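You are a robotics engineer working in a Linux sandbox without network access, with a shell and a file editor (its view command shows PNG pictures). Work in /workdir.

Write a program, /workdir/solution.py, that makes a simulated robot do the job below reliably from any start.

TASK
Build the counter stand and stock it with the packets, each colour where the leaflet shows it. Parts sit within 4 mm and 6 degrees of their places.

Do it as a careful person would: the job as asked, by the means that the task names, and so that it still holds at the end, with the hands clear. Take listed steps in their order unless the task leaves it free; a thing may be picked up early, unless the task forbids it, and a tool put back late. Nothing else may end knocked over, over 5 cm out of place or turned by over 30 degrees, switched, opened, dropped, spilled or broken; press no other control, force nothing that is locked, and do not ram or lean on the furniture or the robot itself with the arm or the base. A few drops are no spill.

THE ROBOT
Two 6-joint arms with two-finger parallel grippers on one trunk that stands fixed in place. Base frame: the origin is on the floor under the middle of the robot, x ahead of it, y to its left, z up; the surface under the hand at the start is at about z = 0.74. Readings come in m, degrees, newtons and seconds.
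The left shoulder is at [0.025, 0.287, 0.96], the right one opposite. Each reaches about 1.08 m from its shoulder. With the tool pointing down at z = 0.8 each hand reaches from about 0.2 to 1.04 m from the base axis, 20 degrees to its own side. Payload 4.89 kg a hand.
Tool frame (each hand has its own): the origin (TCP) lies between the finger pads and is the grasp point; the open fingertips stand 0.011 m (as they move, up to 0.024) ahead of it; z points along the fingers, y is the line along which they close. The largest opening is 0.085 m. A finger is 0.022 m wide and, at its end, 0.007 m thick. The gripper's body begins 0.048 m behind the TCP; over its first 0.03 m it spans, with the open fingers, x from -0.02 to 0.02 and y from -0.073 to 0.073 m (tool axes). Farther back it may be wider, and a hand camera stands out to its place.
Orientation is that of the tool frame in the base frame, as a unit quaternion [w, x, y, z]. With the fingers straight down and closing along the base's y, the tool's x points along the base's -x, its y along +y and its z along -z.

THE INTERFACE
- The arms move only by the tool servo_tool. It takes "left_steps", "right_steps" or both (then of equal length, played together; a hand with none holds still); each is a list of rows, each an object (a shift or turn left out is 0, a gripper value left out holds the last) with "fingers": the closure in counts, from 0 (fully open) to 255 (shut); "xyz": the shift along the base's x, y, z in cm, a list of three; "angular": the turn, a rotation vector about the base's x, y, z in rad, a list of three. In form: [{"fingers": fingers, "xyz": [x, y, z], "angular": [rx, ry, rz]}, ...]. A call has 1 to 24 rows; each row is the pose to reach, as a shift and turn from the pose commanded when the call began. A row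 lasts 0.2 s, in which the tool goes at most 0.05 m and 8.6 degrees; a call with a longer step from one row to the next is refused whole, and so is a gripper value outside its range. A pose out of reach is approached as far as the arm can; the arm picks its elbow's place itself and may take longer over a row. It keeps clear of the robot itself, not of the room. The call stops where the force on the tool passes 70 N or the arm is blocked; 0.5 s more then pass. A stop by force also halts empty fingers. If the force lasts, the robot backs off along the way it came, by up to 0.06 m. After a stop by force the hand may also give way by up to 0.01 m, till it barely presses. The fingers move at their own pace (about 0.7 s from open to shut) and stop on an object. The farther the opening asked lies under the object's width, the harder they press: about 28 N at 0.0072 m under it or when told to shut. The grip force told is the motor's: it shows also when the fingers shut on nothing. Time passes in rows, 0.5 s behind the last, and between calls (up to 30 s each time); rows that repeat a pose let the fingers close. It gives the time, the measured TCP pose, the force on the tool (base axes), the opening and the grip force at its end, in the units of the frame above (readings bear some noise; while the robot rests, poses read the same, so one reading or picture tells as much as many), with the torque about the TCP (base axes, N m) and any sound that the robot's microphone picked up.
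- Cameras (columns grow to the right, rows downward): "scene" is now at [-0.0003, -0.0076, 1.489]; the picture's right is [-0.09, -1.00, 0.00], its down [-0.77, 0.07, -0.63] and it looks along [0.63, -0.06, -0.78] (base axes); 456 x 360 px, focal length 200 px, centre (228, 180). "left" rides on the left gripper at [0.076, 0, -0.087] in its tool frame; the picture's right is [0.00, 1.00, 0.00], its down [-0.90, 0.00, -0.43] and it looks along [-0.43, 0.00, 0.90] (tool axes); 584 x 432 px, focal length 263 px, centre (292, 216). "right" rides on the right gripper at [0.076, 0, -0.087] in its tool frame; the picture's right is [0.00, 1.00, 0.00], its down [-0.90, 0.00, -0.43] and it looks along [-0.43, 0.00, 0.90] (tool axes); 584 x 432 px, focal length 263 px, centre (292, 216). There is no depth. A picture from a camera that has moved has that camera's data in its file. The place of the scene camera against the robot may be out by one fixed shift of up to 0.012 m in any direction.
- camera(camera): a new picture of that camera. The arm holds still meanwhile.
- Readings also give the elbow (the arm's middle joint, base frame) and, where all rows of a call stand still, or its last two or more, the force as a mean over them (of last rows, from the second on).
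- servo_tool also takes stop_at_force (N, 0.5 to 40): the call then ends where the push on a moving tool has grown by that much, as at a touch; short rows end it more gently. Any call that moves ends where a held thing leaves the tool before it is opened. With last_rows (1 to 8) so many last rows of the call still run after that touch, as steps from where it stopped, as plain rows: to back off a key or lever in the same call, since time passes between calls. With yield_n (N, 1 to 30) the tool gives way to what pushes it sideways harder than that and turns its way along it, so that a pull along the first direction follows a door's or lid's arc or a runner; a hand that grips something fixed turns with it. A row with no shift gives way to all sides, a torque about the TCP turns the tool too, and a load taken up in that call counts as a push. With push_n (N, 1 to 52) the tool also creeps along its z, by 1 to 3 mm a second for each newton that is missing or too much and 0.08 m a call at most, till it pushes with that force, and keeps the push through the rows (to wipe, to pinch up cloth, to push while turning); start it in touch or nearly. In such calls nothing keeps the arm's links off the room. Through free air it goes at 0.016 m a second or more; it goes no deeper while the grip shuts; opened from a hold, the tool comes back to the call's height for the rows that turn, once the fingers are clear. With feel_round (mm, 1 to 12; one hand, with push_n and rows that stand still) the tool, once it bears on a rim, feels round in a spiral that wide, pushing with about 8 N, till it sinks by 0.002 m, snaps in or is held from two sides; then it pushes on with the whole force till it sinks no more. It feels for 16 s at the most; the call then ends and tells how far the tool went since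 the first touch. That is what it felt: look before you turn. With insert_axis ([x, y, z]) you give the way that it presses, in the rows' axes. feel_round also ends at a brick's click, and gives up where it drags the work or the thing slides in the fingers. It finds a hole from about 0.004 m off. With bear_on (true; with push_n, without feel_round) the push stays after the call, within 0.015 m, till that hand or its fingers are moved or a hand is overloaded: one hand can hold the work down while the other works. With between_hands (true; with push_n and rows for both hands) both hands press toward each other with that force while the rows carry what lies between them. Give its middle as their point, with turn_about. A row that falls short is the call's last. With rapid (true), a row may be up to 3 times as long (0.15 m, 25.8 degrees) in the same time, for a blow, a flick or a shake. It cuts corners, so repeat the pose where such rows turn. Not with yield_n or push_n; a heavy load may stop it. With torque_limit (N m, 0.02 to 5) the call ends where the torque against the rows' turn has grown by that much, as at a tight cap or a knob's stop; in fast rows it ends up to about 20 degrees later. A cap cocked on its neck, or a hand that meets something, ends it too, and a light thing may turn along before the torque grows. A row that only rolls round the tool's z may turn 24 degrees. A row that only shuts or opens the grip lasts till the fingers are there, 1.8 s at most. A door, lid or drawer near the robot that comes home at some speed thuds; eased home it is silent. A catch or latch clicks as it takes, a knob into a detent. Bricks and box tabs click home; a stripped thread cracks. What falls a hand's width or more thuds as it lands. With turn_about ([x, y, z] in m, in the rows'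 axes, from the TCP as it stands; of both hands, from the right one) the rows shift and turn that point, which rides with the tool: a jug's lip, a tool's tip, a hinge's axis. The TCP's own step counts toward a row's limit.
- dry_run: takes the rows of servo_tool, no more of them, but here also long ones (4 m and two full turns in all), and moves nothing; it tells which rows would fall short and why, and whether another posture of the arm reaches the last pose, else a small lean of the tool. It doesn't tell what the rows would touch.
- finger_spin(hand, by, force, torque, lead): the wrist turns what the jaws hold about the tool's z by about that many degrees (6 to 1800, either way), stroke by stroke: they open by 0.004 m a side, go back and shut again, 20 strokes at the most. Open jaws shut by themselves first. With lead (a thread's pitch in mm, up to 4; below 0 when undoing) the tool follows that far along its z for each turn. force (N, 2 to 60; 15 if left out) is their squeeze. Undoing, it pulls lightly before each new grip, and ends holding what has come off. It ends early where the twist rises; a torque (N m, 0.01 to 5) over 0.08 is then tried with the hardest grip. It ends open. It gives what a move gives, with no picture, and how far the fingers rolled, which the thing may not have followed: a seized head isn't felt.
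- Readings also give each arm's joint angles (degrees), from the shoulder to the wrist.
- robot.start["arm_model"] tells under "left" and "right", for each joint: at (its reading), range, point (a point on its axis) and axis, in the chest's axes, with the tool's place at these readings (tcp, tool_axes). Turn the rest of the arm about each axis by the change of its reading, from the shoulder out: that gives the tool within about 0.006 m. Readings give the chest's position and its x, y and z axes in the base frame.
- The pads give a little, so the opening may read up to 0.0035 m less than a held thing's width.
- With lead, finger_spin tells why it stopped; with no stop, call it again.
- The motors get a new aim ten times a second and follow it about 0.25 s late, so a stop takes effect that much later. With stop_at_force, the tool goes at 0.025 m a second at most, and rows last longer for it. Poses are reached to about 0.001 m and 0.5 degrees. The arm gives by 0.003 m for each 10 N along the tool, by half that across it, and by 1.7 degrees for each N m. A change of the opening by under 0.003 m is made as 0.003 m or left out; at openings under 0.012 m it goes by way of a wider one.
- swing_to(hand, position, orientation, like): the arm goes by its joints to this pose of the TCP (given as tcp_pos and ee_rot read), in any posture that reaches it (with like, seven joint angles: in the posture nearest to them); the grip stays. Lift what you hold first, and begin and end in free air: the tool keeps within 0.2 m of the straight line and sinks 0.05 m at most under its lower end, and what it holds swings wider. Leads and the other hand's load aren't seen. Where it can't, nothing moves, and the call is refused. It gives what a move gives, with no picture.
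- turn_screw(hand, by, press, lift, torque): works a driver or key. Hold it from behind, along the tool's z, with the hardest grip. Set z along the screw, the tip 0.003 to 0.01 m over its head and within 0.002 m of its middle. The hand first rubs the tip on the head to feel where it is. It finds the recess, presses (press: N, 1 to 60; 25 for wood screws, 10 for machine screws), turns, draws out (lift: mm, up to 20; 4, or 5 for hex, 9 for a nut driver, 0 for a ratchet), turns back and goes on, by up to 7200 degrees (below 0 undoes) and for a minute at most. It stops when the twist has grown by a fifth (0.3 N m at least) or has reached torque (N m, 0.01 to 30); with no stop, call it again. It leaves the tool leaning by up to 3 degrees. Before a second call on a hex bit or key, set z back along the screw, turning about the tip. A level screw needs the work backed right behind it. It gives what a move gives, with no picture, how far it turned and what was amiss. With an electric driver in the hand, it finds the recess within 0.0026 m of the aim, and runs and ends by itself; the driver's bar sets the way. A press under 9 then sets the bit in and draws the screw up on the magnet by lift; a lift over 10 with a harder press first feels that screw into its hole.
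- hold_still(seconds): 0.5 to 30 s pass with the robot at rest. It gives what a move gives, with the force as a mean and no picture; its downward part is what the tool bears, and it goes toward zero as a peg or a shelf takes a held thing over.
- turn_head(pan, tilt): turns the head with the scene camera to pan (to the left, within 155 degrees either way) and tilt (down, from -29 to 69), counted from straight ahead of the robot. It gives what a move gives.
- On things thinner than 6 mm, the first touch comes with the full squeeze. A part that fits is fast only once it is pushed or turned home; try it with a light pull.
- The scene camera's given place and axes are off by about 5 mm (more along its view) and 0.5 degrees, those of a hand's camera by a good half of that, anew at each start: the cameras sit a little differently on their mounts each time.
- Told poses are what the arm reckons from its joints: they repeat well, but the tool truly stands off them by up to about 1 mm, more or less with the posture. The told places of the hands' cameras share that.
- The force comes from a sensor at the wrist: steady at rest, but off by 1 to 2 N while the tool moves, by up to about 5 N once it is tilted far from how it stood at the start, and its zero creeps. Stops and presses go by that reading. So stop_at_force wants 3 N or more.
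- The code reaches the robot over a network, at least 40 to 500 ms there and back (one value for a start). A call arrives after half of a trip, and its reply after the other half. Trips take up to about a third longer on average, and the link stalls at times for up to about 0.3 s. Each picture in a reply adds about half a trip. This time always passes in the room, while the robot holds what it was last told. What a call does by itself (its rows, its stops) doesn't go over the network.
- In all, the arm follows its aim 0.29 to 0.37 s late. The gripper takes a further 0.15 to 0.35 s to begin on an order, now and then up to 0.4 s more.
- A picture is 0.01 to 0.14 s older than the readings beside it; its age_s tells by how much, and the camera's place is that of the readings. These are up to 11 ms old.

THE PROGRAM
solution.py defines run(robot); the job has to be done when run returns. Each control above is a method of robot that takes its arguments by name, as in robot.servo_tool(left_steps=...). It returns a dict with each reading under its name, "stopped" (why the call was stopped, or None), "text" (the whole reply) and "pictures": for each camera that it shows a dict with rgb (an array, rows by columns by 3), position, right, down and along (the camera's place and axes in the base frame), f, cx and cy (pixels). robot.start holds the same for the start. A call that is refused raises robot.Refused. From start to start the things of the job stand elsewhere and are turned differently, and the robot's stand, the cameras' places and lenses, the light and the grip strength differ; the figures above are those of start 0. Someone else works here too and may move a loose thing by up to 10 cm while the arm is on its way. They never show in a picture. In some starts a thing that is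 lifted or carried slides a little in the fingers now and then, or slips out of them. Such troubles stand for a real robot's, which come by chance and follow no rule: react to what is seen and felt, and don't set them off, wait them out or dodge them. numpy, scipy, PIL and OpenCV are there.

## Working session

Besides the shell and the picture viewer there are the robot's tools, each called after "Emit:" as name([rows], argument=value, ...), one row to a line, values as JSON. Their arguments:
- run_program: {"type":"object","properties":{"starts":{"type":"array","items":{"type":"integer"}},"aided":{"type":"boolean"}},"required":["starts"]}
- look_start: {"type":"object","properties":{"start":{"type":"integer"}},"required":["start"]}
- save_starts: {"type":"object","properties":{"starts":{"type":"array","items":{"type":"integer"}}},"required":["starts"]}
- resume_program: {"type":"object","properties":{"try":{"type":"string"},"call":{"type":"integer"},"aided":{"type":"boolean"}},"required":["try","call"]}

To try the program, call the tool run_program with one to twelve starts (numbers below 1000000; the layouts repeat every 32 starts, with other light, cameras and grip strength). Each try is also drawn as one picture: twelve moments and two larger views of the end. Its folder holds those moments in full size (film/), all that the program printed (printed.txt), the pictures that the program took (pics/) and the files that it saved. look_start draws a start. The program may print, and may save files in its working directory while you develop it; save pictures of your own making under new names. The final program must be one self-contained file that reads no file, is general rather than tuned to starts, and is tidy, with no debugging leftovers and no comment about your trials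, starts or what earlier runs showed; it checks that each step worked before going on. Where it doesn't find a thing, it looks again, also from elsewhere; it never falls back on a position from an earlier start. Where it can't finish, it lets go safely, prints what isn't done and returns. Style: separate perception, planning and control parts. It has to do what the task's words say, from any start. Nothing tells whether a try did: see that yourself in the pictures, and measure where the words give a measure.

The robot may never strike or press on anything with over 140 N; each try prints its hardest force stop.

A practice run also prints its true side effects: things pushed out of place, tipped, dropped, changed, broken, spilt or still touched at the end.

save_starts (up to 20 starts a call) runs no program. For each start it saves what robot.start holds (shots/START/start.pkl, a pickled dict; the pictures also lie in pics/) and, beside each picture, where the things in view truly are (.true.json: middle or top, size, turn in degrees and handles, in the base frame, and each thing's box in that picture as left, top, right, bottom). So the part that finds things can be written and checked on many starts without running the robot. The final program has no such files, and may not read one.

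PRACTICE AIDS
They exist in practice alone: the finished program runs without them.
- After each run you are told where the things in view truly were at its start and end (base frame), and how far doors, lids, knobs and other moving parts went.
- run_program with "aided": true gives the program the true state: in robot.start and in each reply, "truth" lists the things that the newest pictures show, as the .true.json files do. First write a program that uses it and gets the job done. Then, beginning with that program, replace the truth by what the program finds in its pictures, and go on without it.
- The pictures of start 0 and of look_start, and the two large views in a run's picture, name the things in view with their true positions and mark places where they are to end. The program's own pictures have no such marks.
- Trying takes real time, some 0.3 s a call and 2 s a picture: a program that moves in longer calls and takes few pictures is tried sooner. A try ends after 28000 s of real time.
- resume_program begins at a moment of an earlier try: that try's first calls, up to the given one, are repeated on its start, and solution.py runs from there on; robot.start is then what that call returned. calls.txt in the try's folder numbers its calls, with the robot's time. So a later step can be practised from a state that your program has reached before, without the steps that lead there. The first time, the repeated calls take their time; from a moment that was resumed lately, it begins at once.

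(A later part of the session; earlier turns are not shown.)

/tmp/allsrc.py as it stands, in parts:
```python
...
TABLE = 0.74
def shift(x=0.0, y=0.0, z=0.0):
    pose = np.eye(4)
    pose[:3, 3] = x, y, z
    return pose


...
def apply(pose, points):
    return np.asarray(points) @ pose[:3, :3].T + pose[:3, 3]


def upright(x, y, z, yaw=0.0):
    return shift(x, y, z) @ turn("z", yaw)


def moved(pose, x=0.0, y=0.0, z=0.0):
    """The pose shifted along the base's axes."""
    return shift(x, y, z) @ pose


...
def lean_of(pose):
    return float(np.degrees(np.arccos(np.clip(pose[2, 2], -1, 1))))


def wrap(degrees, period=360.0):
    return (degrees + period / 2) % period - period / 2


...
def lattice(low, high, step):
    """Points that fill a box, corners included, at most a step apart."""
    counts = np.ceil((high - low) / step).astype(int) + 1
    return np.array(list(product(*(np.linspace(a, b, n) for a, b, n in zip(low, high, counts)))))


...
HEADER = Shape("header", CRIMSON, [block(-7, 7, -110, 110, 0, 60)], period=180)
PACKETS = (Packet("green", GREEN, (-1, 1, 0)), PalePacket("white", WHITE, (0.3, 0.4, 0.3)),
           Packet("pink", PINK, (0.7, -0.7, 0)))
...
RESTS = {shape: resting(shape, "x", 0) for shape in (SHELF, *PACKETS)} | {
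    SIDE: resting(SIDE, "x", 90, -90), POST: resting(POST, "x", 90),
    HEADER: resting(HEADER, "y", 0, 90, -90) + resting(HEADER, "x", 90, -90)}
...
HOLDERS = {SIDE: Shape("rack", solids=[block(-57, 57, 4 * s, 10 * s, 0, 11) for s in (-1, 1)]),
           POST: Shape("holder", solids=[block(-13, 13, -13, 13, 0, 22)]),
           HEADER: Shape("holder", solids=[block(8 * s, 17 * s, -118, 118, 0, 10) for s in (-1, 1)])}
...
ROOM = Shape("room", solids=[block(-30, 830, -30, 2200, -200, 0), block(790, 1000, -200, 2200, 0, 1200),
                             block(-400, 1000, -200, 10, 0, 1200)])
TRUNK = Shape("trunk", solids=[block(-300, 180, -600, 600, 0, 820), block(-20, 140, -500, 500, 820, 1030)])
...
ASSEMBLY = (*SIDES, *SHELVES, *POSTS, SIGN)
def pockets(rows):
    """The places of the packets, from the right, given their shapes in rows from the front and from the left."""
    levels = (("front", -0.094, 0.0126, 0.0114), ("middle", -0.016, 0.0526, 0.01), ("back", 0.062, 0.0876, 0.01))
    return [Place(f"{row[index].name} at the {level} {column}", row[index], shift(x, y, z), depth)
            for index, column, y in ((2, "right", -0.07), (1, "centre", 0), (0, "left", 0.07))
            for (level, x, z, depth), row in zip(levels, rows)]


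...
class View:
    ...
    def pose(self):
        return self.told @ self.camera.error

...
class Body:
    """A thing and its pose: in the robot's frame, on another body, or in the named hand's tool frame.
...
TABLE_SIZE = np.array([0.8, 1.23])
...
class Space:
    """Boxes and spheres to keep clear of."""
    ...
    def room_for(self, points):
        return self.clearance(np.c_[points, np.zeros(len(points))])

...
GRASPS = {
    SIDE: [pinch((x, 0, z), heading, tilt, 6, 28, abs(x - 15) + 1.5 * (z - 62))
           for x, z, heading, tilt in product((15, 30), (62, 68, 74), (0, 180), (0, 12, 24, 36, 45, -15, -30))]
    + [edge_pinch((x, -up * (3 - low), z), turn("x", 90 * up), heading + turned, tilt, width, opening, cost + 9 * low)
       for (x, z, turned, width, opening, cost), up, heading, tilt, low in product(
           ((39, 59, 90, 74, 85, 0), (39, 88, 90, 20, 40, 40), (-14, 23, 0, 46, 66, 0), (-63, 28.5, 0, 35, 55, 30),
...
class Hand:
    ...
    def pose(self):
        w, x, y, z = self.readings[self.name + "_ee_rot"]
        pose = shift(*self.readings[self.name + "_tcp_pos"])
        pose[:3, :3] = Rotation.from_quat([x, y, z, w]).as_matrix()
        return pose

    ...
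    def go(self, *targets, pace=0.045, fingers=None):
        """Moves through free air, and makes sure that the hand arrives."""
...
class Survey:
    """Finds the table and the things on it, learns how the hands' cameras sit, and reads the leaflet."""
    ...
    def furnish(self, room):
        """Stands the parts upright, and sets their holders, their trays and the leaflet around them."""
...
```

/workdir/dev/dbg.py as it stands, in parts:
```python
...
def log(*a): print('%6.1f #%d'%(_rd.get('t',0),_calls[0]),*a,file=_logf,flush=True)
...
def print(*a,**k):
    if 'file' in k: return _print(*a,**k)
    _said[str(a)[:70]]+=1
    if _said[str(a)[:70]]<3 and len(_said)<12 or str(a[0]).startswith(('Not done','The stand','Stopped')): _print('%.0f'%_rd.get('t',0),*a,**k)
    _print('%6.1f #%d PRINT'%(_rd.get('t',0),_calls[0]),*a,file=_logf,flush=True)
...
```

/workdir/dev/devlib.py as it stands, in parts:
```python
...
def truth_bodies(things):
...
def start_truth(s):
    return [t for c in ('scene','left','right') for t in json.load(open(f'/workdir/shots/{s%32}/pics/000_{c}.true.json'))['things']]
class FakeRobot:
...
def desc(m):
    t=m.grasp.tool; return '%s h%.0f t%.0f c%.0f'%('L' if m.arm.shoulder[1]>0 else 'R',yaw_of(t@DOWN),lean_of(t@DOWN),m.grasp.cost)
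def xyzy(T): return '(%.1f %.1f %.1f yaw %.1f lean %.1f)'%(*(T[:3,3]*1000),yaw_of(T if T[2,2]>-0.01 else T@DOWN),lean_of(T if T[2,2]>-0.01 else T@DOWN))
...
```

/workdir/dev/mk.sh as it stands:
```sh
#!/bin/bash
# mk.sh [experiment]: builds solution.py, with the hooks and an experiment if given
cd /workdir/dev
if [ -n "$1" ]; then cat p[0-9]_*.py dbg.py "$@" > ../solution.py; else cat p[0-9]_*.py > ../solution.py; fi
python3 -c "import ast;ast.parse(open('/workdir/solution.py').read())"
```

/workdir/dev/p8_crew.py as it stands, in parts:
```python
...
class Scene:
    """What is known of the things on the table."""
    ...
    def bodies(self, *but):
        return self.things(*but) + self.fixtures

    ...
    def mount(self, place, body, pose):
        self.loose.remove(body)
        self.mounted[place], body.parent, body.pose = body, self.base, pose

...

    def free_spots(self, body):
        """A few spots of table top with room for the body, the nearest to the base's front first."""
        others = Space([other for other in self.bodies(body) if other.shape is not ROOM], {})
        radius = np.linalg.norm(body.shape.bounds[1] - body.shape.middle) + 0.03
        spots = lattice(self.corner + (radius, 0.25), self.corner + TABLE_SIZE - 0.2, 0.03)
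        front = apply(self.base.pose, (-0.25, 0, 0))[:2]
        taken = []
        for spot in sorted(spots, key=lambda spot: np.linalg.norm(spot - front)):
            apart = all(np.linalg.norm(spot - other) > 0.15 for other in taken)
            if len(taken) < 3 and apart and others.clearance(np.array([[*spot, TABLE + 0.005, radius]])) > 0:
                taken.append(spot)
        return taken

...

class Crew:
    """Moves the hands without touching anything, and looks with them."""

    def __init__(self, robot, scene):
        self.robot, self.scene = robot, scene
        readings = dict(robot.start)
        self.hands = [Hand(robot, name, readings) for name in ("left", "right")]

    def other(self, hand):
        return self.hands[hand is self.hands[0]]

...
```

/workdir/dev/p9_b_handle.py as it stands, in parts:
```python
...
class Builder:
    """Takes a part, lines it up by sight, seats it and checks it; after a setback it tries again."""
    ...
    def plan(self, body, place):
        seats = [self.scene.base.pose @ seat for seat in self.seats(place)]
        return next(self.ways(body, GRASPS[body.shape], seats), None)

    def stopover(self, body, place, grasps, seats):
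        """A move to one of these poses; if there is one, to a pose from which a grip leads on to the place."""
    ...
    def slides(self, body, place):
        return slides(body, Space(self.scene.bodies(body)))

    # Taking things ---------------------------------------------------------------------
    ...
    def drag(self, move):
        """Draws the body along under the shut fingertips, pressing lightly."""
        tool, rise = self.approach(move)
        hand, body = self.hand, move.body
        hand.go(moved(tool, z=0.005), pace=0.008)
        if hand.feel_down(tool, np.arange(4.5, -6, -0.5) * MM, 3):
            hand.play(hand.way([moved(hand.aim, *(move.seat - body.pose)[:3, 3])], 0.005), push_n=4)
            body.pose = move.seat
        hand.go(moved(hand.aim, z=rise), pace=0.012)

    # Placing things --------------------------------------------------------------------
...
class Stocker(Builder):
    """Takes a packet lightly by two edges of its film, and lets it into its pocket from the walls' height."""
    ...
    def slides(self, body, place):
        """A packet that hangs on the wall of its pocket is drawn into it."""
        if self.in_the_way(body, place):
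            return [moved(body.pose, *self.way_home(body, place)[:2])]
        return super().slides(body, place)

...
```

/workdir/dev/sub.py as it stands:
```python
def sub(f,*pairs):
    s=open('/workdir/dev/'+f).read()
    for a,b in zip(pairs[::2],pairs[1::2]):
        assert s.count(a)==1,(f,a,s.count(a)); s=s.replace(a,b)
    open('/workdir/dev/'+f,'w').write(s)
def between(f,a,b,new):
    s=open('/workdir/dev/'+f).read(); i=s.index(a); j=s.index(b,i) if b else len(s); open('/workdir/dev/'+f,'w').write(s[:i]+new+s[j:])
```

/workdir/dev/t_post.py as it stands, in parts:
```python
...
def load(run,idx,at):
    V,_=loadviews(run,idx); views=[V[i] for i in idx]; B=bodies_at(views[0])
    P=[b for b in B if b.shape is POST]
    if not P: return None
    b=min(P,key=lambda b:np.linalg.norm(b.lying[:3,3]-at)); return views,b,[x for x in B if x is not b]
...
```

View /workdir/shots/8/pics/000_scene.png

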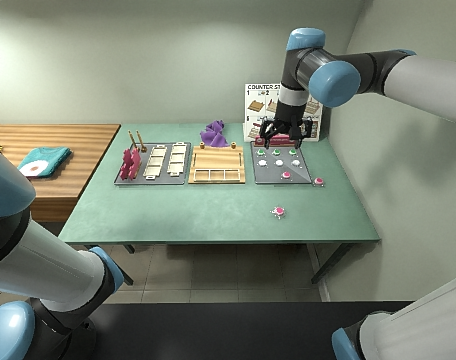

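```bash
cd /workdir/dev; cat sub.py; cat > t.py <<'E'
exec(open('/workdir/dev/sub.py').read())
between('p8_crew.py','    def free_spots(self, body):','class Crew:','''    def obstacles(self, body):
        """What stands on the table besides the body."""
        return Space([other for other in self.bodies(body) if other.shape is not ROOM], {})

    def free_spots(self, body):
        """Three spots of table top for the body: the roomiest, and with room enough the nearest to the base's front."""
        others, front = self.obstacles(body), apply(self.base.pose, (-0.25, 0, 0))[:2]
        radius = np.linalg.norm(body.shape.bounds[1] - body.shape.middle) + 0.03

        def drawback(spot):
            room = min(others.room_for([[*spot, TABLE + 0.005]]), spot[0] - self.corner[0])
            return 10 * max(radius - room, 0) + np.linalg.norm(spot - front)

        taken = []
        for spot in sorted(lattice(self.corner + (0.1, 0.25), self.corner + TABLE_SIZE - 0.2, 0.02), key=drawback):
            if len(taken) < 3 and all(np.linalg.norm(spot - other) > 0.15 for other in taken):
                taken.append(spot)
        return taken

    def resting_places(self, body):
        """Poses in which the body could rest on free table top."""
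        others = self.obstacles(body)
        poses = [upright(*spot, TABLE, yaw) @ rest
                 for spot, rest, yaw in product(self.free_spots(body), RESTS[body.shape], range(0, 360, 45))]
        return [pose for pose in poses if others.room_for(apply(pose, body.shape.skin)) > 0.02]


''')
sub('p9_b_handle.py','''        return slides(body, Space(self.scene.bodies(body)))
''','''        stands = body.shape in HOLDERS and lean_of(body.pose) < 10
        return [] if stands else slides(body, Space(self.scene.bodies(body)))
''','''        hand.go(moved(hand.aim, z=rise), pace=0.012)
''','''        with suppress(OutOfReach):
            hand.go(moved(hand.aim, z=rise), pace=0.012)
''')
E
python3 t.py; cat > t5.py <<'E'
exec(open('/workdir/dev/devlib.py').read())
def world(s,dc=(0,0)):
    T=truth_bodies(start_truth(s)); scene=Scene(); crew=Crew(FakeRobot(s),scene); sv=Survey(crew)
    h=T['header'][0]; scene.corner=h.pose[:2,3]+[-.575,-.312]+np.array(dc); scene.base=T['base'][0]
    for k in ('shelf','side','header','post'): scene.loose+=sorted(T[k],key=lambda b:b.pose[1,3])
    sv.furnish([Body(ROOM,shift(*scene.corner,TABLE)),Body(TRUNK,shift())])
    for t in T['packet']:
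        b=Body(PACKETS[0],upright(*t['centre'][:2],t['centre'][2]-.009,wrap(t['yaw']+90,90))); b.t=t; scene.loose.append(b)
    return scene,crew,sv
if __name__=='__main__':
 for s in map(int,sys.argv[1:]):
  for dc in ((0.035,0.02),(-0.02,-0.02)):
    scene,crew,sv=world(s,dc); B=Builder(crew,sv); t0=time.time(); o=''
    for place in ASSEMBLY:
        bs=[b for b in scene.loose if b.shape is place.shape]
        if not bs: o+=' (unseen %s)'%place.name; continue
        body=next((b for b in bs if B.plan(b,place)),bs[0])
        m=B.plan(body,place)
        if m is None:
            o+=' NO '+place.name
            mv=B.stopover(body, place, GRASPS[body.shape], scene.resting_places(body))
            if mv is None: o+=' NO RELAY'
            else:
                body.pose=mv.seat; m=B.plan(body,place); o+=' via %s %s then %s;'%(desc(mv),xyzy(mv.seat),m and desc(m))
        scene.mount(place,body,place.pose)
    t1=time.time()
    S=Stocker(crew,sv)
    P=pockets([[PACKETS[0]]*3]*3)
    for b in scene.loose:
      bad=[place for place in P if S.plan(b,place) is None]
      if bad:
        mv=S.stopover(b,bad[0],GRASPS[b.shape],scene.resting_places(b))
        o+=' | packet %s %d places%s'%(b.pose[:2,3],len(bad),'' if mv else ' NO RELAY')
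    print(s,dc[0],'%.1f %.1f'%(t1-t0,time.time()-t1),o,flush=True)
E
(python3 t5.py $(seq 0 15) > /tmp/o1.txt 2>&1 &  python3 t5.py $(seq 16 31) > /tmp/o2.txt 2>&1; wait); cat /tmp/o1.txt /tmp/o2.txt | awk 'NF>4'
```

```text
def sub(f,*pairs):
    s=open('/workdir/dev/'+f).read()
    for a,b in zip(pairs[::2],pairs[1::2]):
        assert s.count(a)==1,(f,a,s.count(a)); s=s.replace(a,b)
    open('/workdir/dev/'+f,'w').write(s)
def between(f,a,b,new):
    s=open('/workdir/dev/'+f).read(); i=s.index(a); j=s.index(b,i) if b else len(s); open('/workdir/dev/'+f,'w').write(s[:i]+new+s[j:])
8 0.035 1.4 2.5  NO header via R h90 t15 c15 (534.2 53.0 740.0 yaw 0.0 lean 0.0) then L h-90 t42 c42;
8 -0.02 2.4 1.8  NO header via R h90 t15 c15 (517.7 53.0 740.0 yaw 0.0 lean 0.0) then L h-90 t42 c42;
10 0.035 0.1 1.6  (unseen left post)
10 -0.02 0.1 1.6  (unseen left post)
11 0.035 0.2 4.6  | packet [ 0.55 -0.42] 9 places NO RELAY
11 -0.02 0.2 4.9  | packet [ 0.55 -0.42] 9 places NO RELAY
12 0.035 0.2 0.9  (unseen left post)
12 -0.02 0.2 0.9  (unseen left post)
17 0.035 0.1 3.7  (unseen right post) (unseen left post)
17 -0.02 0.1 3.2  (unseen right post) (unseen left post)
18 0.035 0.2 5.7  | packet [ 0.55 -0.37] 9 places NO RELAY
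18 -0.02 0.2 5.8  | packet [ 0.55 -0.37] 9 places NO RELAY
21 0.035 0.4 6.4  | packet [ 0.55 -0.51] 9 places NO RELAY
21 -0.02 0.4 6.3  | packet [ 0.55 -0.51] 9 places NO RELAY
28 0.035 0.2 4.4  | packet [ 0.85 -0.41] 9 places NO RELAY
28 -0.02 0.2 4.5  | packet [ 0.85 -0.41] 9 places NO RELAY
```

```bash
cd /workdir/dev; cat > t.py <<'E'
exec(open('/workdir/dev/t5.py').read().split("if __name__")[0])
for s,p in ((11,(.55,-.42)),(18,(.55,-.37)),(21,(.55,-.51)),(28,(.85,-.41))):
    scene,crew,sv=world(s)
    print(s,len([b for b in scene.loose if b.shape in PACKETS]))
    for b in scene.loose:
        d=np.linalg.norm(b.pose[:2,3]-p)
        if b.shape in PACKETS and d<0.11: print('  ',round(d,3),b.t['centre'],b.t['yaw'],b.t.get('size'))
    print('  header',[xyzy(b.pose) for b in scene.loose if b.shape is HEADER])
E
python3 t.py; ls /workdir/runs | awk -F_start '{print $1, $2%32}' | awk '$2==11||$2==18||$2==21||$2==28' | tr '\n' ';'
```

```text
11 8
   0.002 [0.55, -0.418, 0.753] 96.0 [0.058, 0.06, 0.017]
   0.097 [0.647, -0.429, 0.753] -90.0 [0.058, 0.06, 0.017]
  header ['(805.0 -515.0 743.7 yaw 0.0 lean 0.0)']
18 8
   0.095 [0.565, -0.464, 0.753] -85.0 [0.058, 0.06, 0.017]
   0.004 [0.551, -0.374, 0.753] -150.0 [0.058, 0.06, 0.017]
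   0.097 [0.647, -0.379, 0.753] -90.0 [0.058, 0.06, 0.017]
  header ['(805.0 -465.0 743.7 yaw 0.0 lean 0.0)']
21 8
   0.004 [0.548, -0.514, 0.753] -83.0 [0.058, 0.06, 0.017]
   0.096 [0.565, -0.415, 0.753] -85.0 [0.058, 0.06, 0.017]
   0.098 [0.647, -0.5, 0.753] -95.0 [0.058, 0.06, 0.017]
  header ['(805.0 -415.0 743.7 yaw 0.0 lean 0.0)']
28 8
   0.004 [0.853, -0.412, 0.753] -174.0 [0.058, 0.06, 0.017]
   0.105 [0.747, -0.429, 0.753] -90.0 [0.058, 0.06, 0.017]
  header ['(905.0 -515.0 743.7 yaw 0.0 lean 0.0)']
012 28;018 11;020 11;020 18;020 21;020 28;021 11;021 18;021 21;025 11;
```

```bash
cd /workdir/dev; cat e0.py e_post.py e_drop.py; ./mk.sh e0.py; mkdir -p bak23; cp p*.py bak23/
```

```text
import random as _random
_D=dict(armed=False,rng=None,todo=None)
_lu=Builder.line_up
def _lu2(self,target,depth):
    if _D['rng'] is None:
        r=_D['rng']=_random.Random(str(self.crew.robot.start['left_tcp_pos'])+str(self.crew.robot.start['pictures']['scene']['rgb'].sum()))
        _D['todo']={4,5}
    k=len(self.scene.mounted)
    if k in _D['todo']: _D['todo'].discard(k); _D['armed']=self.hand
    try: return _lu(self,target,depth)
    finally: _D['armed']=False
Builder.line_up=_lu2
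def _servo(s,**kw):
    h=_D['armed']; key=h and h.name+'_steps'
    _calls[0]+=1
    if h and key in kw and len(kw[key])>7:
        _D['armed']=False; rows=kw[key]; k=_D['rng'].randrange(len(rows)//3,len(rows)-2)
        rows=[dict(r,**({'fingers':counts_for(h.opening+.02)} if i>=k else {})) for i,r in enumerate(rows[:k+4])]
        s.r.servo_tool(**{key:rows}); _calls[0]+=1
        s.last=s.r.servo_tool(**{key:[{'fingers':255 if h.load.shape not in PACKETS else 99}]}); s.last['stopped']='dropped on purpose'
        log('DROP',h.load.shape.name)
    else: s.last=s.r.servo_tool(**kw)
    _rd['t']=s.last['t']
    return s.last
_Robot.servo_tool=_servo
def _enough(self): raise Setback('enough')
Survey.read_leaflet=_enough

import random as _random
_D=dict(armed=False,rng=None,todo=None)
_PARTS,_PACKS=2,2
_lu=Builder.line_up
def _lu2(self,target,depth):
    if _D['rng'] is None:
        r=_D['rng']=_random.Random(str(self.crew.robot.start['left_tcp_pos'])+str(self.crew.robot.start['pictures']['scene']['rgb'].sum()))
        _D['todo']=set(r.sample(range(7),_PARTS))|set(r.sample(range(7,16),_PACKS))
    k=len(self.scene.mounted)
    if k in _D['todo']: _D['todo'].discard(k); _D['armed']=self.hand
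    try: return _lu(self,target,depth)
    finally: _D['armed']=False
Builder.line_up=_lu2
def _servo(s,**kw):
    h=_D['armed']; key=h and h.name+'_steps'
    _calls[0]+=1
    if h and key in kw and len(kw[key])>7:
        _D['armed']=False; rows=kw[key]; k=_D['rng'].randrange(0,len(rows)-2)
        rows=[dict(r,**({'fingers':counts_for(h.opening+.02)} if i>=k else {})) for i,r in enumerate(rows[:k+4])]
        s.r.servo_tool(**{key:rows}); _calls[0]+=1
        s.last=s.r.servo_tool(**{key:[{'fingers':255 if h.load.shape not in PACKETS else 99}]}); s.last['stopped']='dropped on purpose'
        log('DROP',h.load.shape.name)
    else: s.last=s.r.servo_tool(**kw)
    _rd['t']=s.last['t']
    return s.last
_Robot.servo_tool=_servo
```

Emit:
run_program(starts=[136,139,146,149,156], aided=true)

```text
start 136: the program ran to its end; ended at 837 s after 470 calls; force stops 0; side effects: none; picture: runs/026_start136/film.png
truly, at the start (base frame, m): stand base middle [0.805, 0.048, 0.761], turned -90.0 degrees; stepped side middle [0.76, 0.487, 0.791], turned -90.0 degrees; pocket shelf middle [0.82, 0.363, 0.751], turned 0.0 degrees; stepped side middle [0.76, 0.447, 0.791], turned -90.0 degrees; pocket shelf middle [0.842, 0.256, 0.751], turned 2.0 degrees; header sign middle [0.955, -0.265, 0.774], turned -90.0 degrees; shop packet middle [0.509, -0.215, 0.749], turned -142.0 degrees; shop packet middle [0.879, -0.18, 0.753], turned -90.0 degrees; shop packet middle [0.712, -0.284, 0.753], turned -97.0 degrees; shop packet middle [0.797, -0.35, 0.753], turned -95.0 degrees; shop packet middle [0.674, -0.429, 0.75], turned -178.0 degrees; shop packet middle [0.797, -0.265, 0.753], turned -85.0 degrees; shop packet middle [0.879, -0.35, 0.753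], turned -95.0 degrees; shop packet middle [0.797, -0.18, 0.753], turned -90.0 degrees; shop packet middle [0.879, -0.265, 0.753], turned -85.0 degrees; stand parts tray middle [0.82, 0.365, 0.753], turned -90.0 degrees
truly, at the end (base frame, m): stand base middle [0.805, 0.048, 0.761], turned -90.0 degrees; stepped side middle [0.828, 0.165, 0.79], turned -90.0 degrees; pocket shelf middle [0.866, 0.049, 0.831], turned -90.0 degrees; sign post middle [0.925, 0.134, 0.82], turned -90.0 degrees; stepped side middle [0.827, -0.069, 0.79], turned -90.0 degrees; pocket shelf middle [0.789, 0.048, 0.796], turned 90.0 degrees; sign post middle [0.925, -0.037, 0.82], turned -90.0 degrees; header sign middle [0.925, 0.048, 0.899], turned -89.0 degrees; shop packet middle [0.711, -0.022, 0.763], turned 179.0 degrees; shop packet middle [0.866, -0.021, 0.837], turned -90.0 degrees; shop packet middle [0.787, 0.052, 0.802], turned -90.0 degrees; shop packet middle [0.789, 0.122, 0.802], turned -91.0 degrees; shop packet middle [0.71, 0.12, 0.763], turned -88.0 degrees; shop packet middle [0.867, 0.051, 0.837], turned -91.0 degrees; shop packet middle [0.867, 0.119, 0.837], turned -90.0 degrees; shop packet middle [0.789, -0.021, 0.802], turned -90.0 degrees
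837 The stand is built and stocked.

start 139: the program ran to its end; ended at 789 s after 471 calls; force stops 0; side effects: none; picture: runs/026_start139/film.png
truly, at the start (base frame, m): stand base middle [0.655, -0.215, 0.761], turned -90.0 degrees; stepped side middle [0.621, 0.226, 0.791], turned -91.0 degrees; pocket shelf middle [0.66, 0.116, 0.751], turned 173.0 degrees; sign post middle [0.771, 0.222, 0.81], turned -91.0 degrees; stepped side middle [0.62, 0.186, 0.791], turned -91.0 degrees; pocket shelf middle [0.675, -0.003, 0.751], turned -1.0 degrees; sign post middle [0.77, 0.182, 0.81], turned -91.0 degrees; header sign middle [0.805, -0.515, 0.774], turned -90.0 degrees; shop packet middle [0.55, -0.418, 0.753], turned 96.0 degrees; shop packet middle [0.729, -0.43, 0.753], turned -90.0 degrees; shop packet middle [0.555, -0.604, 0.753], turned -137.0 degrees; shop packet middle [0.647, -0.6, 0.753], turned -95.0 degrees; shop packet middle [0.423, -0.497, 0.749], turned -169.0 degrees; shop packet middle [0.647, -0.515, 0.753], turned -85.0 degrees; shop packet middle [0.729, -0.6, 0.753], turned -95.0 degrees; shop packet middle [0.647, -0.43, 0.753], turned -90.0 degrees
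truly, at the end (base frame, m): stand base middle [0.655, -0.215, 0.761], turned -90.0 degrees; stepped side middle [0.678, -0.098, 0.79], turned -90.0 degrees; pocket shelf middle [0.717, -0.215, 0.831], turned 90.0 degrees; sign post middle [0.775, -0.13, 0.82], turned -110.0 degrees; stepped side middle [0.678, -0.332, 0.79], turned -90.0 degrees; pocket shelf middle [0.639, -0.215, 0.796], turned -90.0 degrees; sign post middle [0.775, -0.3, 0.82], turned -92.0 degrees; header sign middle [0.774, -0.215, 0.899], turned -90.0 degrees; shop packet middle [0.561, -0.146, 0.763], turned 180.0 degrees; shop packet middle [0.714, -0.282, 0.837], turned -89.0 degrees; shop packet middle [0.636, -0.215, 0.802], turned 177.0 degrees; shop packet middle [0.637, -0.145, 0.802], turned -90.0 degrees; shop packet middle [0.564, -0.283, 0.763], turned -179.0 degrees; shop packet middle [0.715, -0.211, 0.837], turned -90.0 degrees; shop packet middle [0.716, -0.143, 0.837], turned -90.0 degrees; shop packet middle [0.638, -0.281, 0.802], turned -90.0 degrees
789 The stand is built and stocked.

start 146: the program ran to its end; ended at 833 s after 461 calls; force stops 0; side effects: none; picture: runs/026_start146/film.png
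truly, at the start (base frame, m): stand base middle [0.655, -0.165, 0.761], turned -90.0 degrees; stepped side middle [0.607, 0.283, 0.791], turned -89.0 degrees; pocket shelf middle [0.693, 0.162, 0.751], turned 2.0 degrees; sign post middle [0.757, 0.287, 0.81], turned -89.0 degrees; stepped side middle [0.608, 0.243, 0.791], turned -89.0 degrees; pocket shelf middle [0.672, 0.058, 0.751], turned 1.0 degrees; sign post middle [0.758, 0.247, 0.81], turned -89.0 degrees; header sign middle [0.805, -0.465, 0.774], turned -90.0 degrees; shop packet middle [0.565, -0.549, 0.753], turned -95.0 degrees; shop packet middle [0.729, -0.379, 0.753], turned -90.0 degrees; shop packet middle [0.565, -0.464, 0.753], turned -85.0 degrees; shop packet middle [0.647, -0.549, 0.753], turned -95.0 degrees; shop packet middle [0.551, -0.374, 0.753], turned -150.0 degrees; shop packet middle [0.647, -0.464, 0.753], turned -85.0 degrees; shop packet middle [0.742, -0.564, 0.753], turned -97.0 degrees; shop packet middle [0.647, -0.379, 0.753], turned -90.0 degrees
truly, at the end (base frame, m): stand base middle [0.655, -0.165, 0.761], turned -90.0 degrees; stepped side middle [0.678, -0.048, 0.79], turned -90.0 degrees; pocket shelf middle [0.718, -0.165, 0.831], turned -90.0 degrees; sign post middle [0.775, -0.079, 0.82], turned -89.0 degrees; stepped side middle [0.678, -0.282, 0.79], turned -90.0 degrees; pocket shelf middle [0.639, -0.165, 0.796], turned 90.0 degrees; sign post middle [0.775, -0.249, 0.82], turned -119.0 degrees; header sign middle [0.775, -0.164, 0.899], turned -91.0 degrees; shop packet middle [0.639, -0.164, 0.802], turned -89.0 degrees; shop packet middle [0.715, -0.231, 0.837], turned -90.0 degrees; shop packet middle [0.56, -0.233, 0.763], turned -90.0 degrees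; shop packet middle [0.639, -0.096, 0.802], turned -91.0 degrees; shop packet middle [0.56, -0.097, 0.763], turned -180.0 degrees; shop packet middle [0.715, -0.16, 0.837], turned -89.0 degrees; shop packet middle [0.714, -0.093, 0.837], turned 179.0 degrees; shop packet middle [0.639, -0.233, 0.802], turned -90.0 degrees
833 The stand is built and stocked.

start 149: the program ran to its end; ended at 897 s after 457 calls; force stops 0; side effects: none; picture: runs/026_start149/film.png
truly, at the start (base frame, m): stand base middle [0.655, -0.115, 0.761], turned -90.0 degrees; stepped side middle [0.665, 0.343, 0.791], turned -94.0 degrees; pocket shelf middle [0.716, 0.215, 0.751], turned -4.0 degrees; sign post middle [0.815, 0.333, 0.81], turned -94.0 degrees; stepped side middle [0.662, 0.304, 0.791], turned -94.0 degrees; pocket shelf middle [0.709, 0.113, 0.751], turned -4.0 degrees; sign post middle [0.812, 0.293, 0.81], turned -94.0 degrees; header sign middle [0.805, -0.415, 0.774], turned -90.0 degrees; shop packet middle [0.548, -0.514, 0.753], turned -83.0 degrees; shop packet middle [0.741, -0.314, 0.753], turned -36.0 degrees; shop packet middle [0.565, -0.414, 0.753], turned -85.0 degrees; shop packet middle [0.647, -0.499, 0.753], turned -95.0 degrees; shop packet middle [0.427, -0.329, 0.749], turned 82.0 degrees; shop packet middle [0.647, -0.414, 0.753], turned -85.0 degrees; shop packet middle [0.754, -0.5, 0.753], turned 88.0 degrees; shop packet middle [0.647, -0.329, 0.753], turned -90.0 degrees
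truly, at the end (base frame, m): stand base middle [0.655, -0.115, 0.761], turned -90.0 degrees; stepped side middle [0.678, 0.002, 0.79], turned -90.0 degrees; pocket shelf middle [0.718, -0.115, 0.831], turned -90.0 degrees; sign post middle [0.775, -0.029, 0.82], turned -119.0 degrees; stepped side middle [0.679, -0.232, 0.79], turned -90.0 degrees; pocket shelf middle [0.639, -0.115, 0.796], turned -90.0 degrees; sign post middle [0.775, -0.2, 0.82], turned -159.0 degrees; header sign middle [0.775, -0.114, 0.899], turned -90.0 degrees; shop packet middle [0.561, -0.046, 0.763], turned 2.0 degrees; shop packet middle [0.714, -0.186, 0.837], turned -180.0 degrees; shop packet middle [0.562, -0.188, 0.763], turned -92.0 degrees; shop packet middle [0.636, -0.041, 0.802], turned -89.0 degrees; shop packet middle [0.64, -0.117, 0.802], turned 90.0 degrees; shop packet middle [0.717, -0.113, 0.837], turned -90.0 degrees; shop packet middle [0.717, -0.045, 0.837], turned 90.0 degrees; shop packet middle [0.638, -0.181, 0.802], turned -89.0 degrees
897 The stand is built and stocked.

start 156: the program ran to its end; ended at 942 s after 466 calls; force stops 0; side effects: none; picture: runs/026_start156/film.png
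truly, at the start (base frame, m): stand base middle [0.755, -0.215, 0.761], turned -90.0 degrees; stepped side middle [0.709, 0.237, 0.791], turned -88.0 degrees; pocket shelf middle [0.773, 0.115, 0.751], turned 2.0 degrees; sign post middle [0.859, 0.242, 0.81], turned -88.0 degrees; stepped side middle [0.711, 0.197, 0.791], turned -88.0 degrees; pocket shelf middle [0.777, 0.012, 0.751], turned 2.0 degrees; sign post middle [0.86, 0.202, 0.81], turned -88.0 degrees; header sign middle [0.905, -0.515, 0.774], turned -90.0 degrees; shop packet middle [0.665, -0.599, 0.753], turned -95.0 degrees; shop packet middle [0.853, -0.412, 0.753], turned -174.0 degrees; shop packet middle [0.563, -0.553, 0.749], turned -175.0 degrees; shop packet middle [0.747, -0.599, 0.753], turned -95.0 degrees; shop packet middle [0.665, -0.429, 0.753], turned -90.0 degrees; shop packet middle [0.747, -0.514, 0.753], turned -85.0 degrees; shop packet middle [0.829, -0.599, 0.753], turned -95.0 degrees; shop packet middle [0.747, -0.429, 0.753], turned -90.0 degrees
truly, at the end (base frame, m): stand base middle [0.755, -0.215, 0.761], turned -90.0 degrees; stepped side middle [0.778, -0.098, 0.79], turned -90.0 degrees; pocket shelf middle [0.817, -0.215, 0.831], turned 90.0 degrees; sign post middle [0.875, -0.13, 0.82], turned -88.0 degrees; stepped side middle [0.779, -0.331, 0.79], turned -90.0 degrees; pocket shelf middle [0.739, -0.214, 0.796], turned -90.0 degrees; sign post middle [0.875, -0.299, 0.82], turned -117.0 degrees; header sign middle [0.876, -0.215, 0.899], turned -90.0 degrees; shop packet middle [0.739, -0.213, 0.802], turned -90.0 degrees; shop packet middle [0.815, -0.142, 0.837], turned -89.0 degrees; shop packet middle [0.662, -0.142, 0.763], turned -180.0 degrees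; shop packet middle [0.738, -0.14, 0.802], turned -88.0 degrees; shop packet middle [0.661, -0.283, 0.763], turned -90.0 degrees; shop packet middle [0.817, -0.214, 0.837], turned -89.0 degrees; shop packet middle [0.66, -0.214, 0.763], turned -89.0 degrees; shop packet middle [0.742, -0.282, 0.802], turned -91.0 degrees
942 The stand is built and stocked.
```

```bash
cd /workdir/dev; ls ../runs/026_start149 | grep -v '^v[0-9]'; cat > t.py <<'E'
exec(open('/workdir/dev/devlib.py').read())
import re
P=pockets([[PACKETS[0]]*3]*3)
allo=[]
for d in sorted(glob.glob('/workdir/runs/026_*')):
    fs=sorted(glob.glob(d+'/v[0-9][0-9][0-9]_*.pkl'))
    T={}
    base=None
    for f in fs[-4:]:
        q=pickle.load(open(f,'rb'))
        for t in q['truth'] or []:
            if t['name']=='shop packet': T[tuple(np.round(t['centre'],2))]=t
            if t['name']=='stand base': base=t
    o=[]
    for t in T.values():
        c=np.array(t['centre'])-np.r_[base['centre'][:2],.74]
        p=min(P,key=lambda p:np.linalg.norm(p.pose[:2,3]-c[:2]))
        o.append((p.name[20:],(c[:2]-p.pose[:2,3])*1000,t['yaw']))
    print(d[-8:],base['centre'],*['%s %s %.0f;'%x for x in sorted(o,key=lambda x:x[0])])
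print(q['truth'][0])
E
python3 t.py; grep -n "FILL\|SET_IN\|LEAVE" -A0 ../runs/026_start149/log.txt | tail -8
```

```text
calls.txt
film
film.png
log.txt
pics
printed.txt
solution.py
start136 [0.805, 0.048, 0.761] back centre [-0.  3.] -91; back left [-0.  1.] -90; back right [-1.  1.] -90; front left [-1.  2.] -88; front right [-0.  0.] 179; middle centre [-2.  4.] -90; middle left [-0.  4.] -91; middle right [-0.  1.] -90;
start139 [0.655, -0.215, 0.761] back centre [-2.  4.] -90; back left [-1.  2.] -90; back right [-3.  3.] -89; front left [ 0. -1.] 180; front right [3. 2.] -179; middle centre [-3.  0.] 177; middle left [-2.  0.] -90; middle right [-1.  4.] -90;
start146 [0.655, -0.165, 0.761] back centre [-2.  5.] -89; back left [-3.  2.] 179; back right [-2.  4.] -90; front left [-1. -2.] -180; front right [-1.  2.] -90; middle centre [-0.  1.] -89; middle left [-0. -1.] -91; middle right [-0.  2.] -90;
start149 [0.655, -0.115, 0.761] back centre [-0.  2.] -90; back left [-0.  0.] 90; back right [-3. -1.] -180; front left [ 0. -1.] 2; front right [ 1. -3.] -92; middle centre [ 1. -2.] 90; middle left [-3.  4.] -89; middle right [-1.  4.] -89;
start156 [0.755, -0.215, 0.761] back centre [-0.  1.] -89; back left [-2.  3.] -89; front centre [-1.  1.] -89; front left [1. 3.] -180; front right [0. 2.] -90; middle centre [-0.  2.] -90; middle left [-1.  5.] -88; middle right [3. 3.] -91;
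{'name': 'stand base', 'centre': [0.755, -0.215, 0.761], 'size': [0.266, 0.27, 0.042], 'yaw': -90.0, 'tilt': 0, 'foot_top_z': [0.74, 0.782]}
--
1044: 824.7 #418 LEAVE white packet at the middle left
--
1052: 828.0 #422 FILL green packet at the back left
--
1100: 861.0 #440 SET_IN  
--
1102: 863.7 #441 LEAVE green packet at the back left
```

```bash
cd /workdir/dev; sed -n 1000,1060p ../runs/026_start149/log.txt | cut -c1-220; grep -n "def play_in_grip" -A22 p3_fit.py
```

```text
 796.0 #402    view 143 right
 798.8 #403   R 7 f 0  (695.6 -499.0 827.1 yaw -0.1 lean 17.0) d [-0.05  0.    0.02] F [ 0.8  0.4 -0.1] w 85.1 g 0.2
 798.8 #404    view 144 right
 798.8 #404    find white packet [143, 144] ['(649.0 -498.0 746.7 yaw 0.0 lean 0.0)']
 798.8 #404    wide [143, 144] 0.3s white packet  (647.6 -499.4 745.7 yaw 0.0 lean 0.0) by [-1.45 -1.36 -1.04  0.   -0.    0.  ] seen 208 m 0.76
 798.8 #404    wide [143, 144] 0.3s white packet  (647.8 -498.9 745.4 yaw 0.0 lean 1.8) by [-1.2  -0.91 -1.34  1.68 -0.69  0.  ] seen 208 m 0.74
 798.8 #404    film yaw -5.0
 798.8 #404 TAKE 
 802.2 #405   R 6 f 45  (643.9 -499.0 797.1 yaw -5.1 lean 12.1) d [ 0.15  0.03 -0.17] F [ 0.4 -0.3 -0.4] w 70.3 g 0.0
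 802.2 #406    view 145 right
 802.2 #406    fit [145] 0.0s
 802.2 #406        white packet  (648.7 -499.4 743.7 yaw -5.0 lean 0.0) by [ 1.18  0.02  0.02  0.   -0.    0.  ] seen 104 m 0.80
 802.2 #406    film yaw 0.0
 804.0 #407   R 2 f None  (644.8 -499.2 796.9 yaw -5.1 lean 11.9) d [-0.13 -0.09 -0.39] F [ 0.2 -0.3 -0.3] w 70.3 g 0.1
 806.6 #408   R 8 f None {'stop_at_force': 5} (645.1 -499.6 765.9 yaw -5.1 lean 11.9) d [ 0.17 -0.49 -0.47] F [ 0.  -0.5 -0.5] M [0.08, -0.01, 0.05] w 70.3 g 0.1
 808.4 #409   R 1 f 99  (645.1 -499.6 766.0 yaw -5.1 lean 11.9) d [ 0.17 -0.49 -0.37] F [ 0.2 -0.6 -0.5] w 57.1 g 20.6
 810.5 #410   R 6 f None  (644.8 -499.2 806.6 yaw -5.1 lean 11.9) d [-0.13 -0.09  0.23] F [ 0.7 -0.2 -0.9] w 57.1 g 20.8
 810.5 #410 LINE_UP  
 810.5 #410 LINE_UP  
 810.5 #411    view 146 right
 810.5 #411    wide [146] 0.0s white packet right (1.6 0.1 20.4 yaw -0.0 lean 12.0) by [-1.18  0.08  2.38 -0.   -0.    0.  ] seen 104 m 0.87
 810.5 #411    fit [146] 0.0s
 810.5 #411        white packet right (2.1 0.1 19.9 yaw -0.0 lean 12.0) by [-0.51  0.01  0.38 -0.    0.   -0.  ] seen 104 m 0.87
 810.5 #411        base  (655.2 -114.4 740.3 yaw 0.0 lean 0.2) by [0. 0. 0. 0. 0. 0.] seen 0 m 0.00
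 810.5 #411        pink packet  (-93.1 68.9 14.5 yaw 90.0 lean 0.0) by [0. 0. 0. 0. 0. 0.] seen 0 m 0.00
 810.5 #411 WITHDRAW right
 810.5 #411 GOAL_FOR 
 810.5 #411 CAN_SET 
 810.5 #411 HALTING_HEIGHT  
 815.9 #412   R 19 f None  (637.5 -44.5 854.4 yaw -0.1 lean 11.7) d [ 0.19 -0.06 -0.17] F [ 0.  -0.4 -0.2] w 57.1 g 20.8
 817.5 #413   R 3 f None  (637.7 -44.0 843.0 yaw 0.0 lean 11.6) d [ 0.39  0.44 -0.57] F [ 0.3 -0.1 -0.4] w 57.1 g 20.8
 819.2 #414   L 4 f 0  (501.0 87.3 1021.8 yaw -45.1 lean 37.8) d [ 0.47  0.15 -0.25] F [ 0.7 -0.5 -0.5] w 85.1 g 0.1
 819.2 #415    view 147 right
 819.2 #416    view 148 left
 819.2 #416    wide [147, 148] 0.0s white packet right (1.9 0.1 20.0 yaw -0.0 lean 12.0) by [ 0.17  0.06 -0.12 -0.   -0.   -0.  ] seen 160 m 0.84
 819.2 #416    fit [147, 148] 0.4s
 819.2 #416        white packet right (1.9 0.1 20.1 yaw -0.0 lean 12.0) by [ 0.02  0.01 -0.01 -0.   -0.   -0.  ] seen 160 m 0.83
 819.2 #416        base  (655.2 -114.2 740.6 yaw -0.0 lean 0.2) by [-0.02  0.24  0.28 -0.04 -0.02 -0.07] seen 831 m 0.84
 819.2 #416        pink packet  (-93.1 68.9 14.7 yaw 90.0 lean 0.0) by [-0.   -0.    0.19  0.    0.   -0.  ] seen 104 m 1.00
 819.2 #416 GOAL_FOR 
 819.2 #416 CAN_SET 
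 821.9 #417   R 2 f None  (637.6 -44.1 844.3 yaw 0.0 lean 11.6) d [0.45 0.01 0.5 ] F [ 0.4 -0.3 -0.5] w 57.1 g 20.6
 821.9 #417 SET_IN  
 824.7 #418   R 9 f None {'stop_at_force': 3.5} (636.7 -43.8 825.6 yaw 0.0 lean 12.1) d [-0.45  0.31  0.8 ] F [ 0.4 -1.2  2.3] M [0.19, 0.09, 0.04] w 57.1 g 20.8
 824.7 #418 LEAVE white packet at the middle left
 826.2 #419   R 1 f 45  (636.7 -44.0 824.5 yaw 0.0 lean 12.1) d [-0.45  0.11 -0.3 ] F [ 0.2 -0.4 -0.5] w 70.8 g 0.0
 828.0 #420   R 4 f None  (636.7 -43.8 859.4 yaw 0.0 lean 12.1) d [-0.45  0.26  0.16] F [ 0.2 -0.7 -0.7] w 70.8 g 0.0
 828.0 #421    view 149 right
 828.0 #422    view 150 left
 828.0 #422    fit [149, 150] 0.4s
 828.0 #422        base  (655.0 -114.4 740.6 yaw -0.0 lean 0.2) by [-0.2  -0.28 -0.   -0.02  0.05  0.01] seen 814 m 0.86
 828.0 #422        white packet  (-18.5 72.9 54.1 yaw -0.0 lean 0.0) by [-2.47  2.87  1.53  0.    0.   -0.  ] seen 159 m 0.90
 828.0 #422 FILL green packet at the back left
 828.0 #422 GRIP_SERVES green packet at the back left
 828.0 #422 FETCH green packet at the back left
 828.0 #422 EXAMINE green packet
 833.8 #423   R 18 f 0  (750.1 -499.3 840.9 yaw 0.1 lean 18.3) d [ 0.02 -0.3   0.04] F [-0.3 -0.8 -0.2] w 85.1 g 0.0
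 833.8 #424    view 151 right
 836.6 #425   R 7 f 0  (801.5 -499.3 827.0 yaw 0.0 lean 16.9) d [-0.15 -0.3  -0.08] F [ 0.9  0.1 -0.1] w 85.1 g 0.0
 836.6 #426    view 152 right
 836.6 #426    find green packet [151, 152] ['(755.0 -500.0 746.7 yaw 0.0 lean 0.0)']
341:def play_in_grip(body):
342-    """The sigmas of a held body: it may slide along the pads and turn about the closing axis."""
343-    closing = np.abs(body.pose[1, :3]) > 0.7
344-    slide = np.where(closing, 0.6, (5, 5, 1) if body.shape in (POST, *PACKETS) else 5)
345-    return sigmas(*slide, *np.where(closing, 5, 0.6) * (body.shape not in PACKETS))
346-
347-
348-def play_at_rest(body):
349-    """The sigmas of a body that has been measured where it lies: it may be a little off sideways."""
350-    vertical = np.abs(body.pose[2, :3]) > 0.7
351-    return sigmas(*np.where(vertical, 0.1, 2), *np.where(vertical, 1, 0.2) * (body.shape not in PACKETS))
352-
353-
354-def play_in_seat(body):
355-    """The sigmas of a body that has just been let go in its place."""
356-    if body.shape in PACKETS:
357-        return sigmas(3, 3, 3)
358-    return sigmas(1, 1, 1.5, 1, 1, 1 if body.shape.period else 0)
```

```bash
cd /workdir/dev; cat > t_pk.py <<'E'
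import re,glob,sys,numpy as np
rows=[]
for d in sorted(sum((glob.glob('/workdir/runs/%s*/log.txt'%r) for r in sys.argv[1:]),[])):
    L=open(d).read().split('\n')
    for i,l in enumerate(L):
        if 'LEAVE' in l and 'packet' in l:
            m=re.search(r'(\w) \d+ f None \{.*?\((\S+) (\S+) (\S+) yaw (\S+) lean (\S+)\) d \[(.*?)\] F \[(.*?)\].* w (\S+) g (\S+)',L[i-1])
            m2=re.search(r'f (\d+) ',L[i+1])
            j=next((k for k in range(i,i+14) if 'packet' in L[k] and ' by ' in L[k] and l.split('LEAVE ')[1].split(' at')[0] in L[k] and (k+1>=len(L) or ' by ' not in L[k+1])),None)
            if not m or j is None: continue
            q=re.search(r'\((\S+) (\S+) (\S+) yaw (\S+)',L[j]); x,y=float(q[1]),float(q[2])
            px=min((-94,-16,62),key=lambda a:abs(a-x)); py=min((-70,0,70),key=lambda a:abs(a-y))
            yaw=float(m[5]); c,s=np.cos(np.radians(yaw)),np.sin(np.radians(yaw)); dx,dy=x-px,y-py
            rows.append((m[1],round(yaw),round(float(m[6])),px,py,round(dx,1),round(dy,1),round(c*dx+s*dy,1),round(-s*dx+c*dy,1),m[8].split()[-1],m[9],m[10],m2[1],d.split('/')[3][-4:]))
for r in sorted(rows): print(*r,sep='\t')
E
python3 t_pk.py 026
```

```text
L	0	0	-94	-70	-0.2	-0.8	-0.2	-0.8	-0.7	60.0	24.9	45	t136
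R	0	0	-94	-70	-0.6	1.8	-0.6	1.8	-0.3	57.1	11.9	45	t146
R	0	0	-94	-70	-0.4	1.2	-0.4	1.2	0.5	57.6	9.3	63	t156
R	0	0	-94	-70	0.7	-4.1	0.7	-4.1	-0.5	55.7	15.6	45	t149
R	0	0	-94	-70	3.0	2.0	3.0	2.0	0.8	60.1	27.6	45	t139
R	0	0	-94	0	-2.3	4.0	-2.3	4.0	0.5	57.1	12.1	45	t136
R	0	0	-94	0	-1.7	3.2	-1.7	3.2	-0.4	57.1	20.6	45	t149
R	0	0	-94	0	-0.9	0.6	-0.9	0.6	-0.1	57.2	8.0	63	t156
R	0	0	-94	0	-0.7	1.8	-0.7	1.8	1.3	58.0	17.0	45	t139
R	0	0	-94	0	2.4	-0.6	2.4	-0.6	-0.9	57.1	12.3	45	t146
R	0	0	-94	70	-0.5	-1.7	-0.5	-1.7	0.6	60.1	28.3	39	t139
R	0	0	-94	70	1.4	2.6	1.4	2.6	0.1	60.4	16.5	45	t156
R	0	0	-16	-70	-0.7	3.1	-0.7	3.1	0.5	57.1	20.4	63	t149
R	0	0	-16	-70	-0.6	1.0	-0.6	1.0	-0.1	57.1	11.7	63	t146
R	0	0	-16	-70	-0.4	3.4	-0.4	3.4	1.3	57.3	13.7	63	t139
R	0	0	-16	-70	0.2	0.0	0.2	-0.0	0.8	57.1	11.9	63	t136
R	0	0	-16	-70	2.5	2.2	2.5	2.2	1.1	57.2	7.5	63	t156
R	0	0	-16	0	-2.7	0.1	-2.7	0.1	0.4	60.1	28.5	45	t139
R	0	0	-16	0	0.0	1.4	0.0	1.4	0.	57.2	8.8	63	t156
R	0	0	-16	0	0.2	0.7	0.2	0.7	-0.4	57.5	11.7	45	t146
R	0	0	-16	0	1.0	-1.8	1.0	-1.8	0.	57.1	20.3	45	t149
R	0	0	-16	70	-1.7	-0.2	-1.7	-0.2	1.7	57.7	16.6	45	t139
R	0	0	-16	70	-0.4	4.4	-0.4	4.4	1.	57.2	9.4	63	t156
R	0	0	62	-70	-2.4	0.7	-2.4	0.7	0.1	57.2	8.5	45	t156
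R	0	0	62	-70	-2.3	2.2	-2.3	2.2	0.6	57.3	14.1	63	t139
R	0	0	62	-70	-1.2	3.7	-1.2	3.7	-0.2	57.5	14.5	63	t146
R	0	0	62	0	-1.9	3.2	-1.9	3.2	2.5	57.3	14.0	45	t139
R	0	0	62	0	-1.7	3.8	-1.7	3.8	-0.3	57.1	12.1	45	t146
R	0	0	62	0	-0.1	1.7	-0.1	1.7	-0.2	57.1	20.0	45	t149
R	0	0	62	0	0.0	0.2	0.0	0.2	0.2	57.2	8.2	45	t156
R	0	0	62	70	-2.2	1.5	-2.2	1.5	0.2	60.5	24.4	39	t146
R	0	0	62	70	-1.4	2.3	-1.4	2.3	1.	57.2	8.6	39	t156
R	0	0	62	70	-0.8	1.8	-0.8	1.8	0.5	57.3	16.9	63	t139
R	0	0	62	70	0.7	-0.7	0.7	-0.7	0.1	57.1	20.4	63	t149
R	0	12	-94	70	-1.3	-2.4	-1.3	-2.4	0.3	60.9	24.2	45	t146
R	0	12	-94	70	-0.5	0.8	-0.5	0.8	0.9	57.6	14.5	39	t136
R	0	12	-94	70	0.9	-1.1	0.9	-1.1	-0.3	59.9	33.6	57	t149
R	0	12	-16	0	-1.3	3.4	-1.3	3.4	0.4	57.1	11.9	45	t136
R	0	12	-16	70	-2.5	2.9	-2.5	2.9	2.3	57.1	20.8	45	t149
R	0	12	-16	70	-0.4	-1.9	-0.4	-1.9	0.3	57.1	12.0	45	t146
R	0	12	-16	70	0.3	2.8	0.3	2.8	0.2	57.1	13.7	45	t136
R	0	12	62	-70	-0.5	0.1	-0.5	0.1	0.5	57.1	14.3	63	t136
R	0	12	62	0	0.0	1.4	0.0	1.4	1.	57.1	14.5	45	t136
R	0	25	62	-70	-3.5	-1.7	-3.5	-1.7	-0.5	60.5	41.9	45	t149
R	0	25	62	70	0.2	-0.4	0.2	-0.4	0.4	57.1	14.4	45	t136
```

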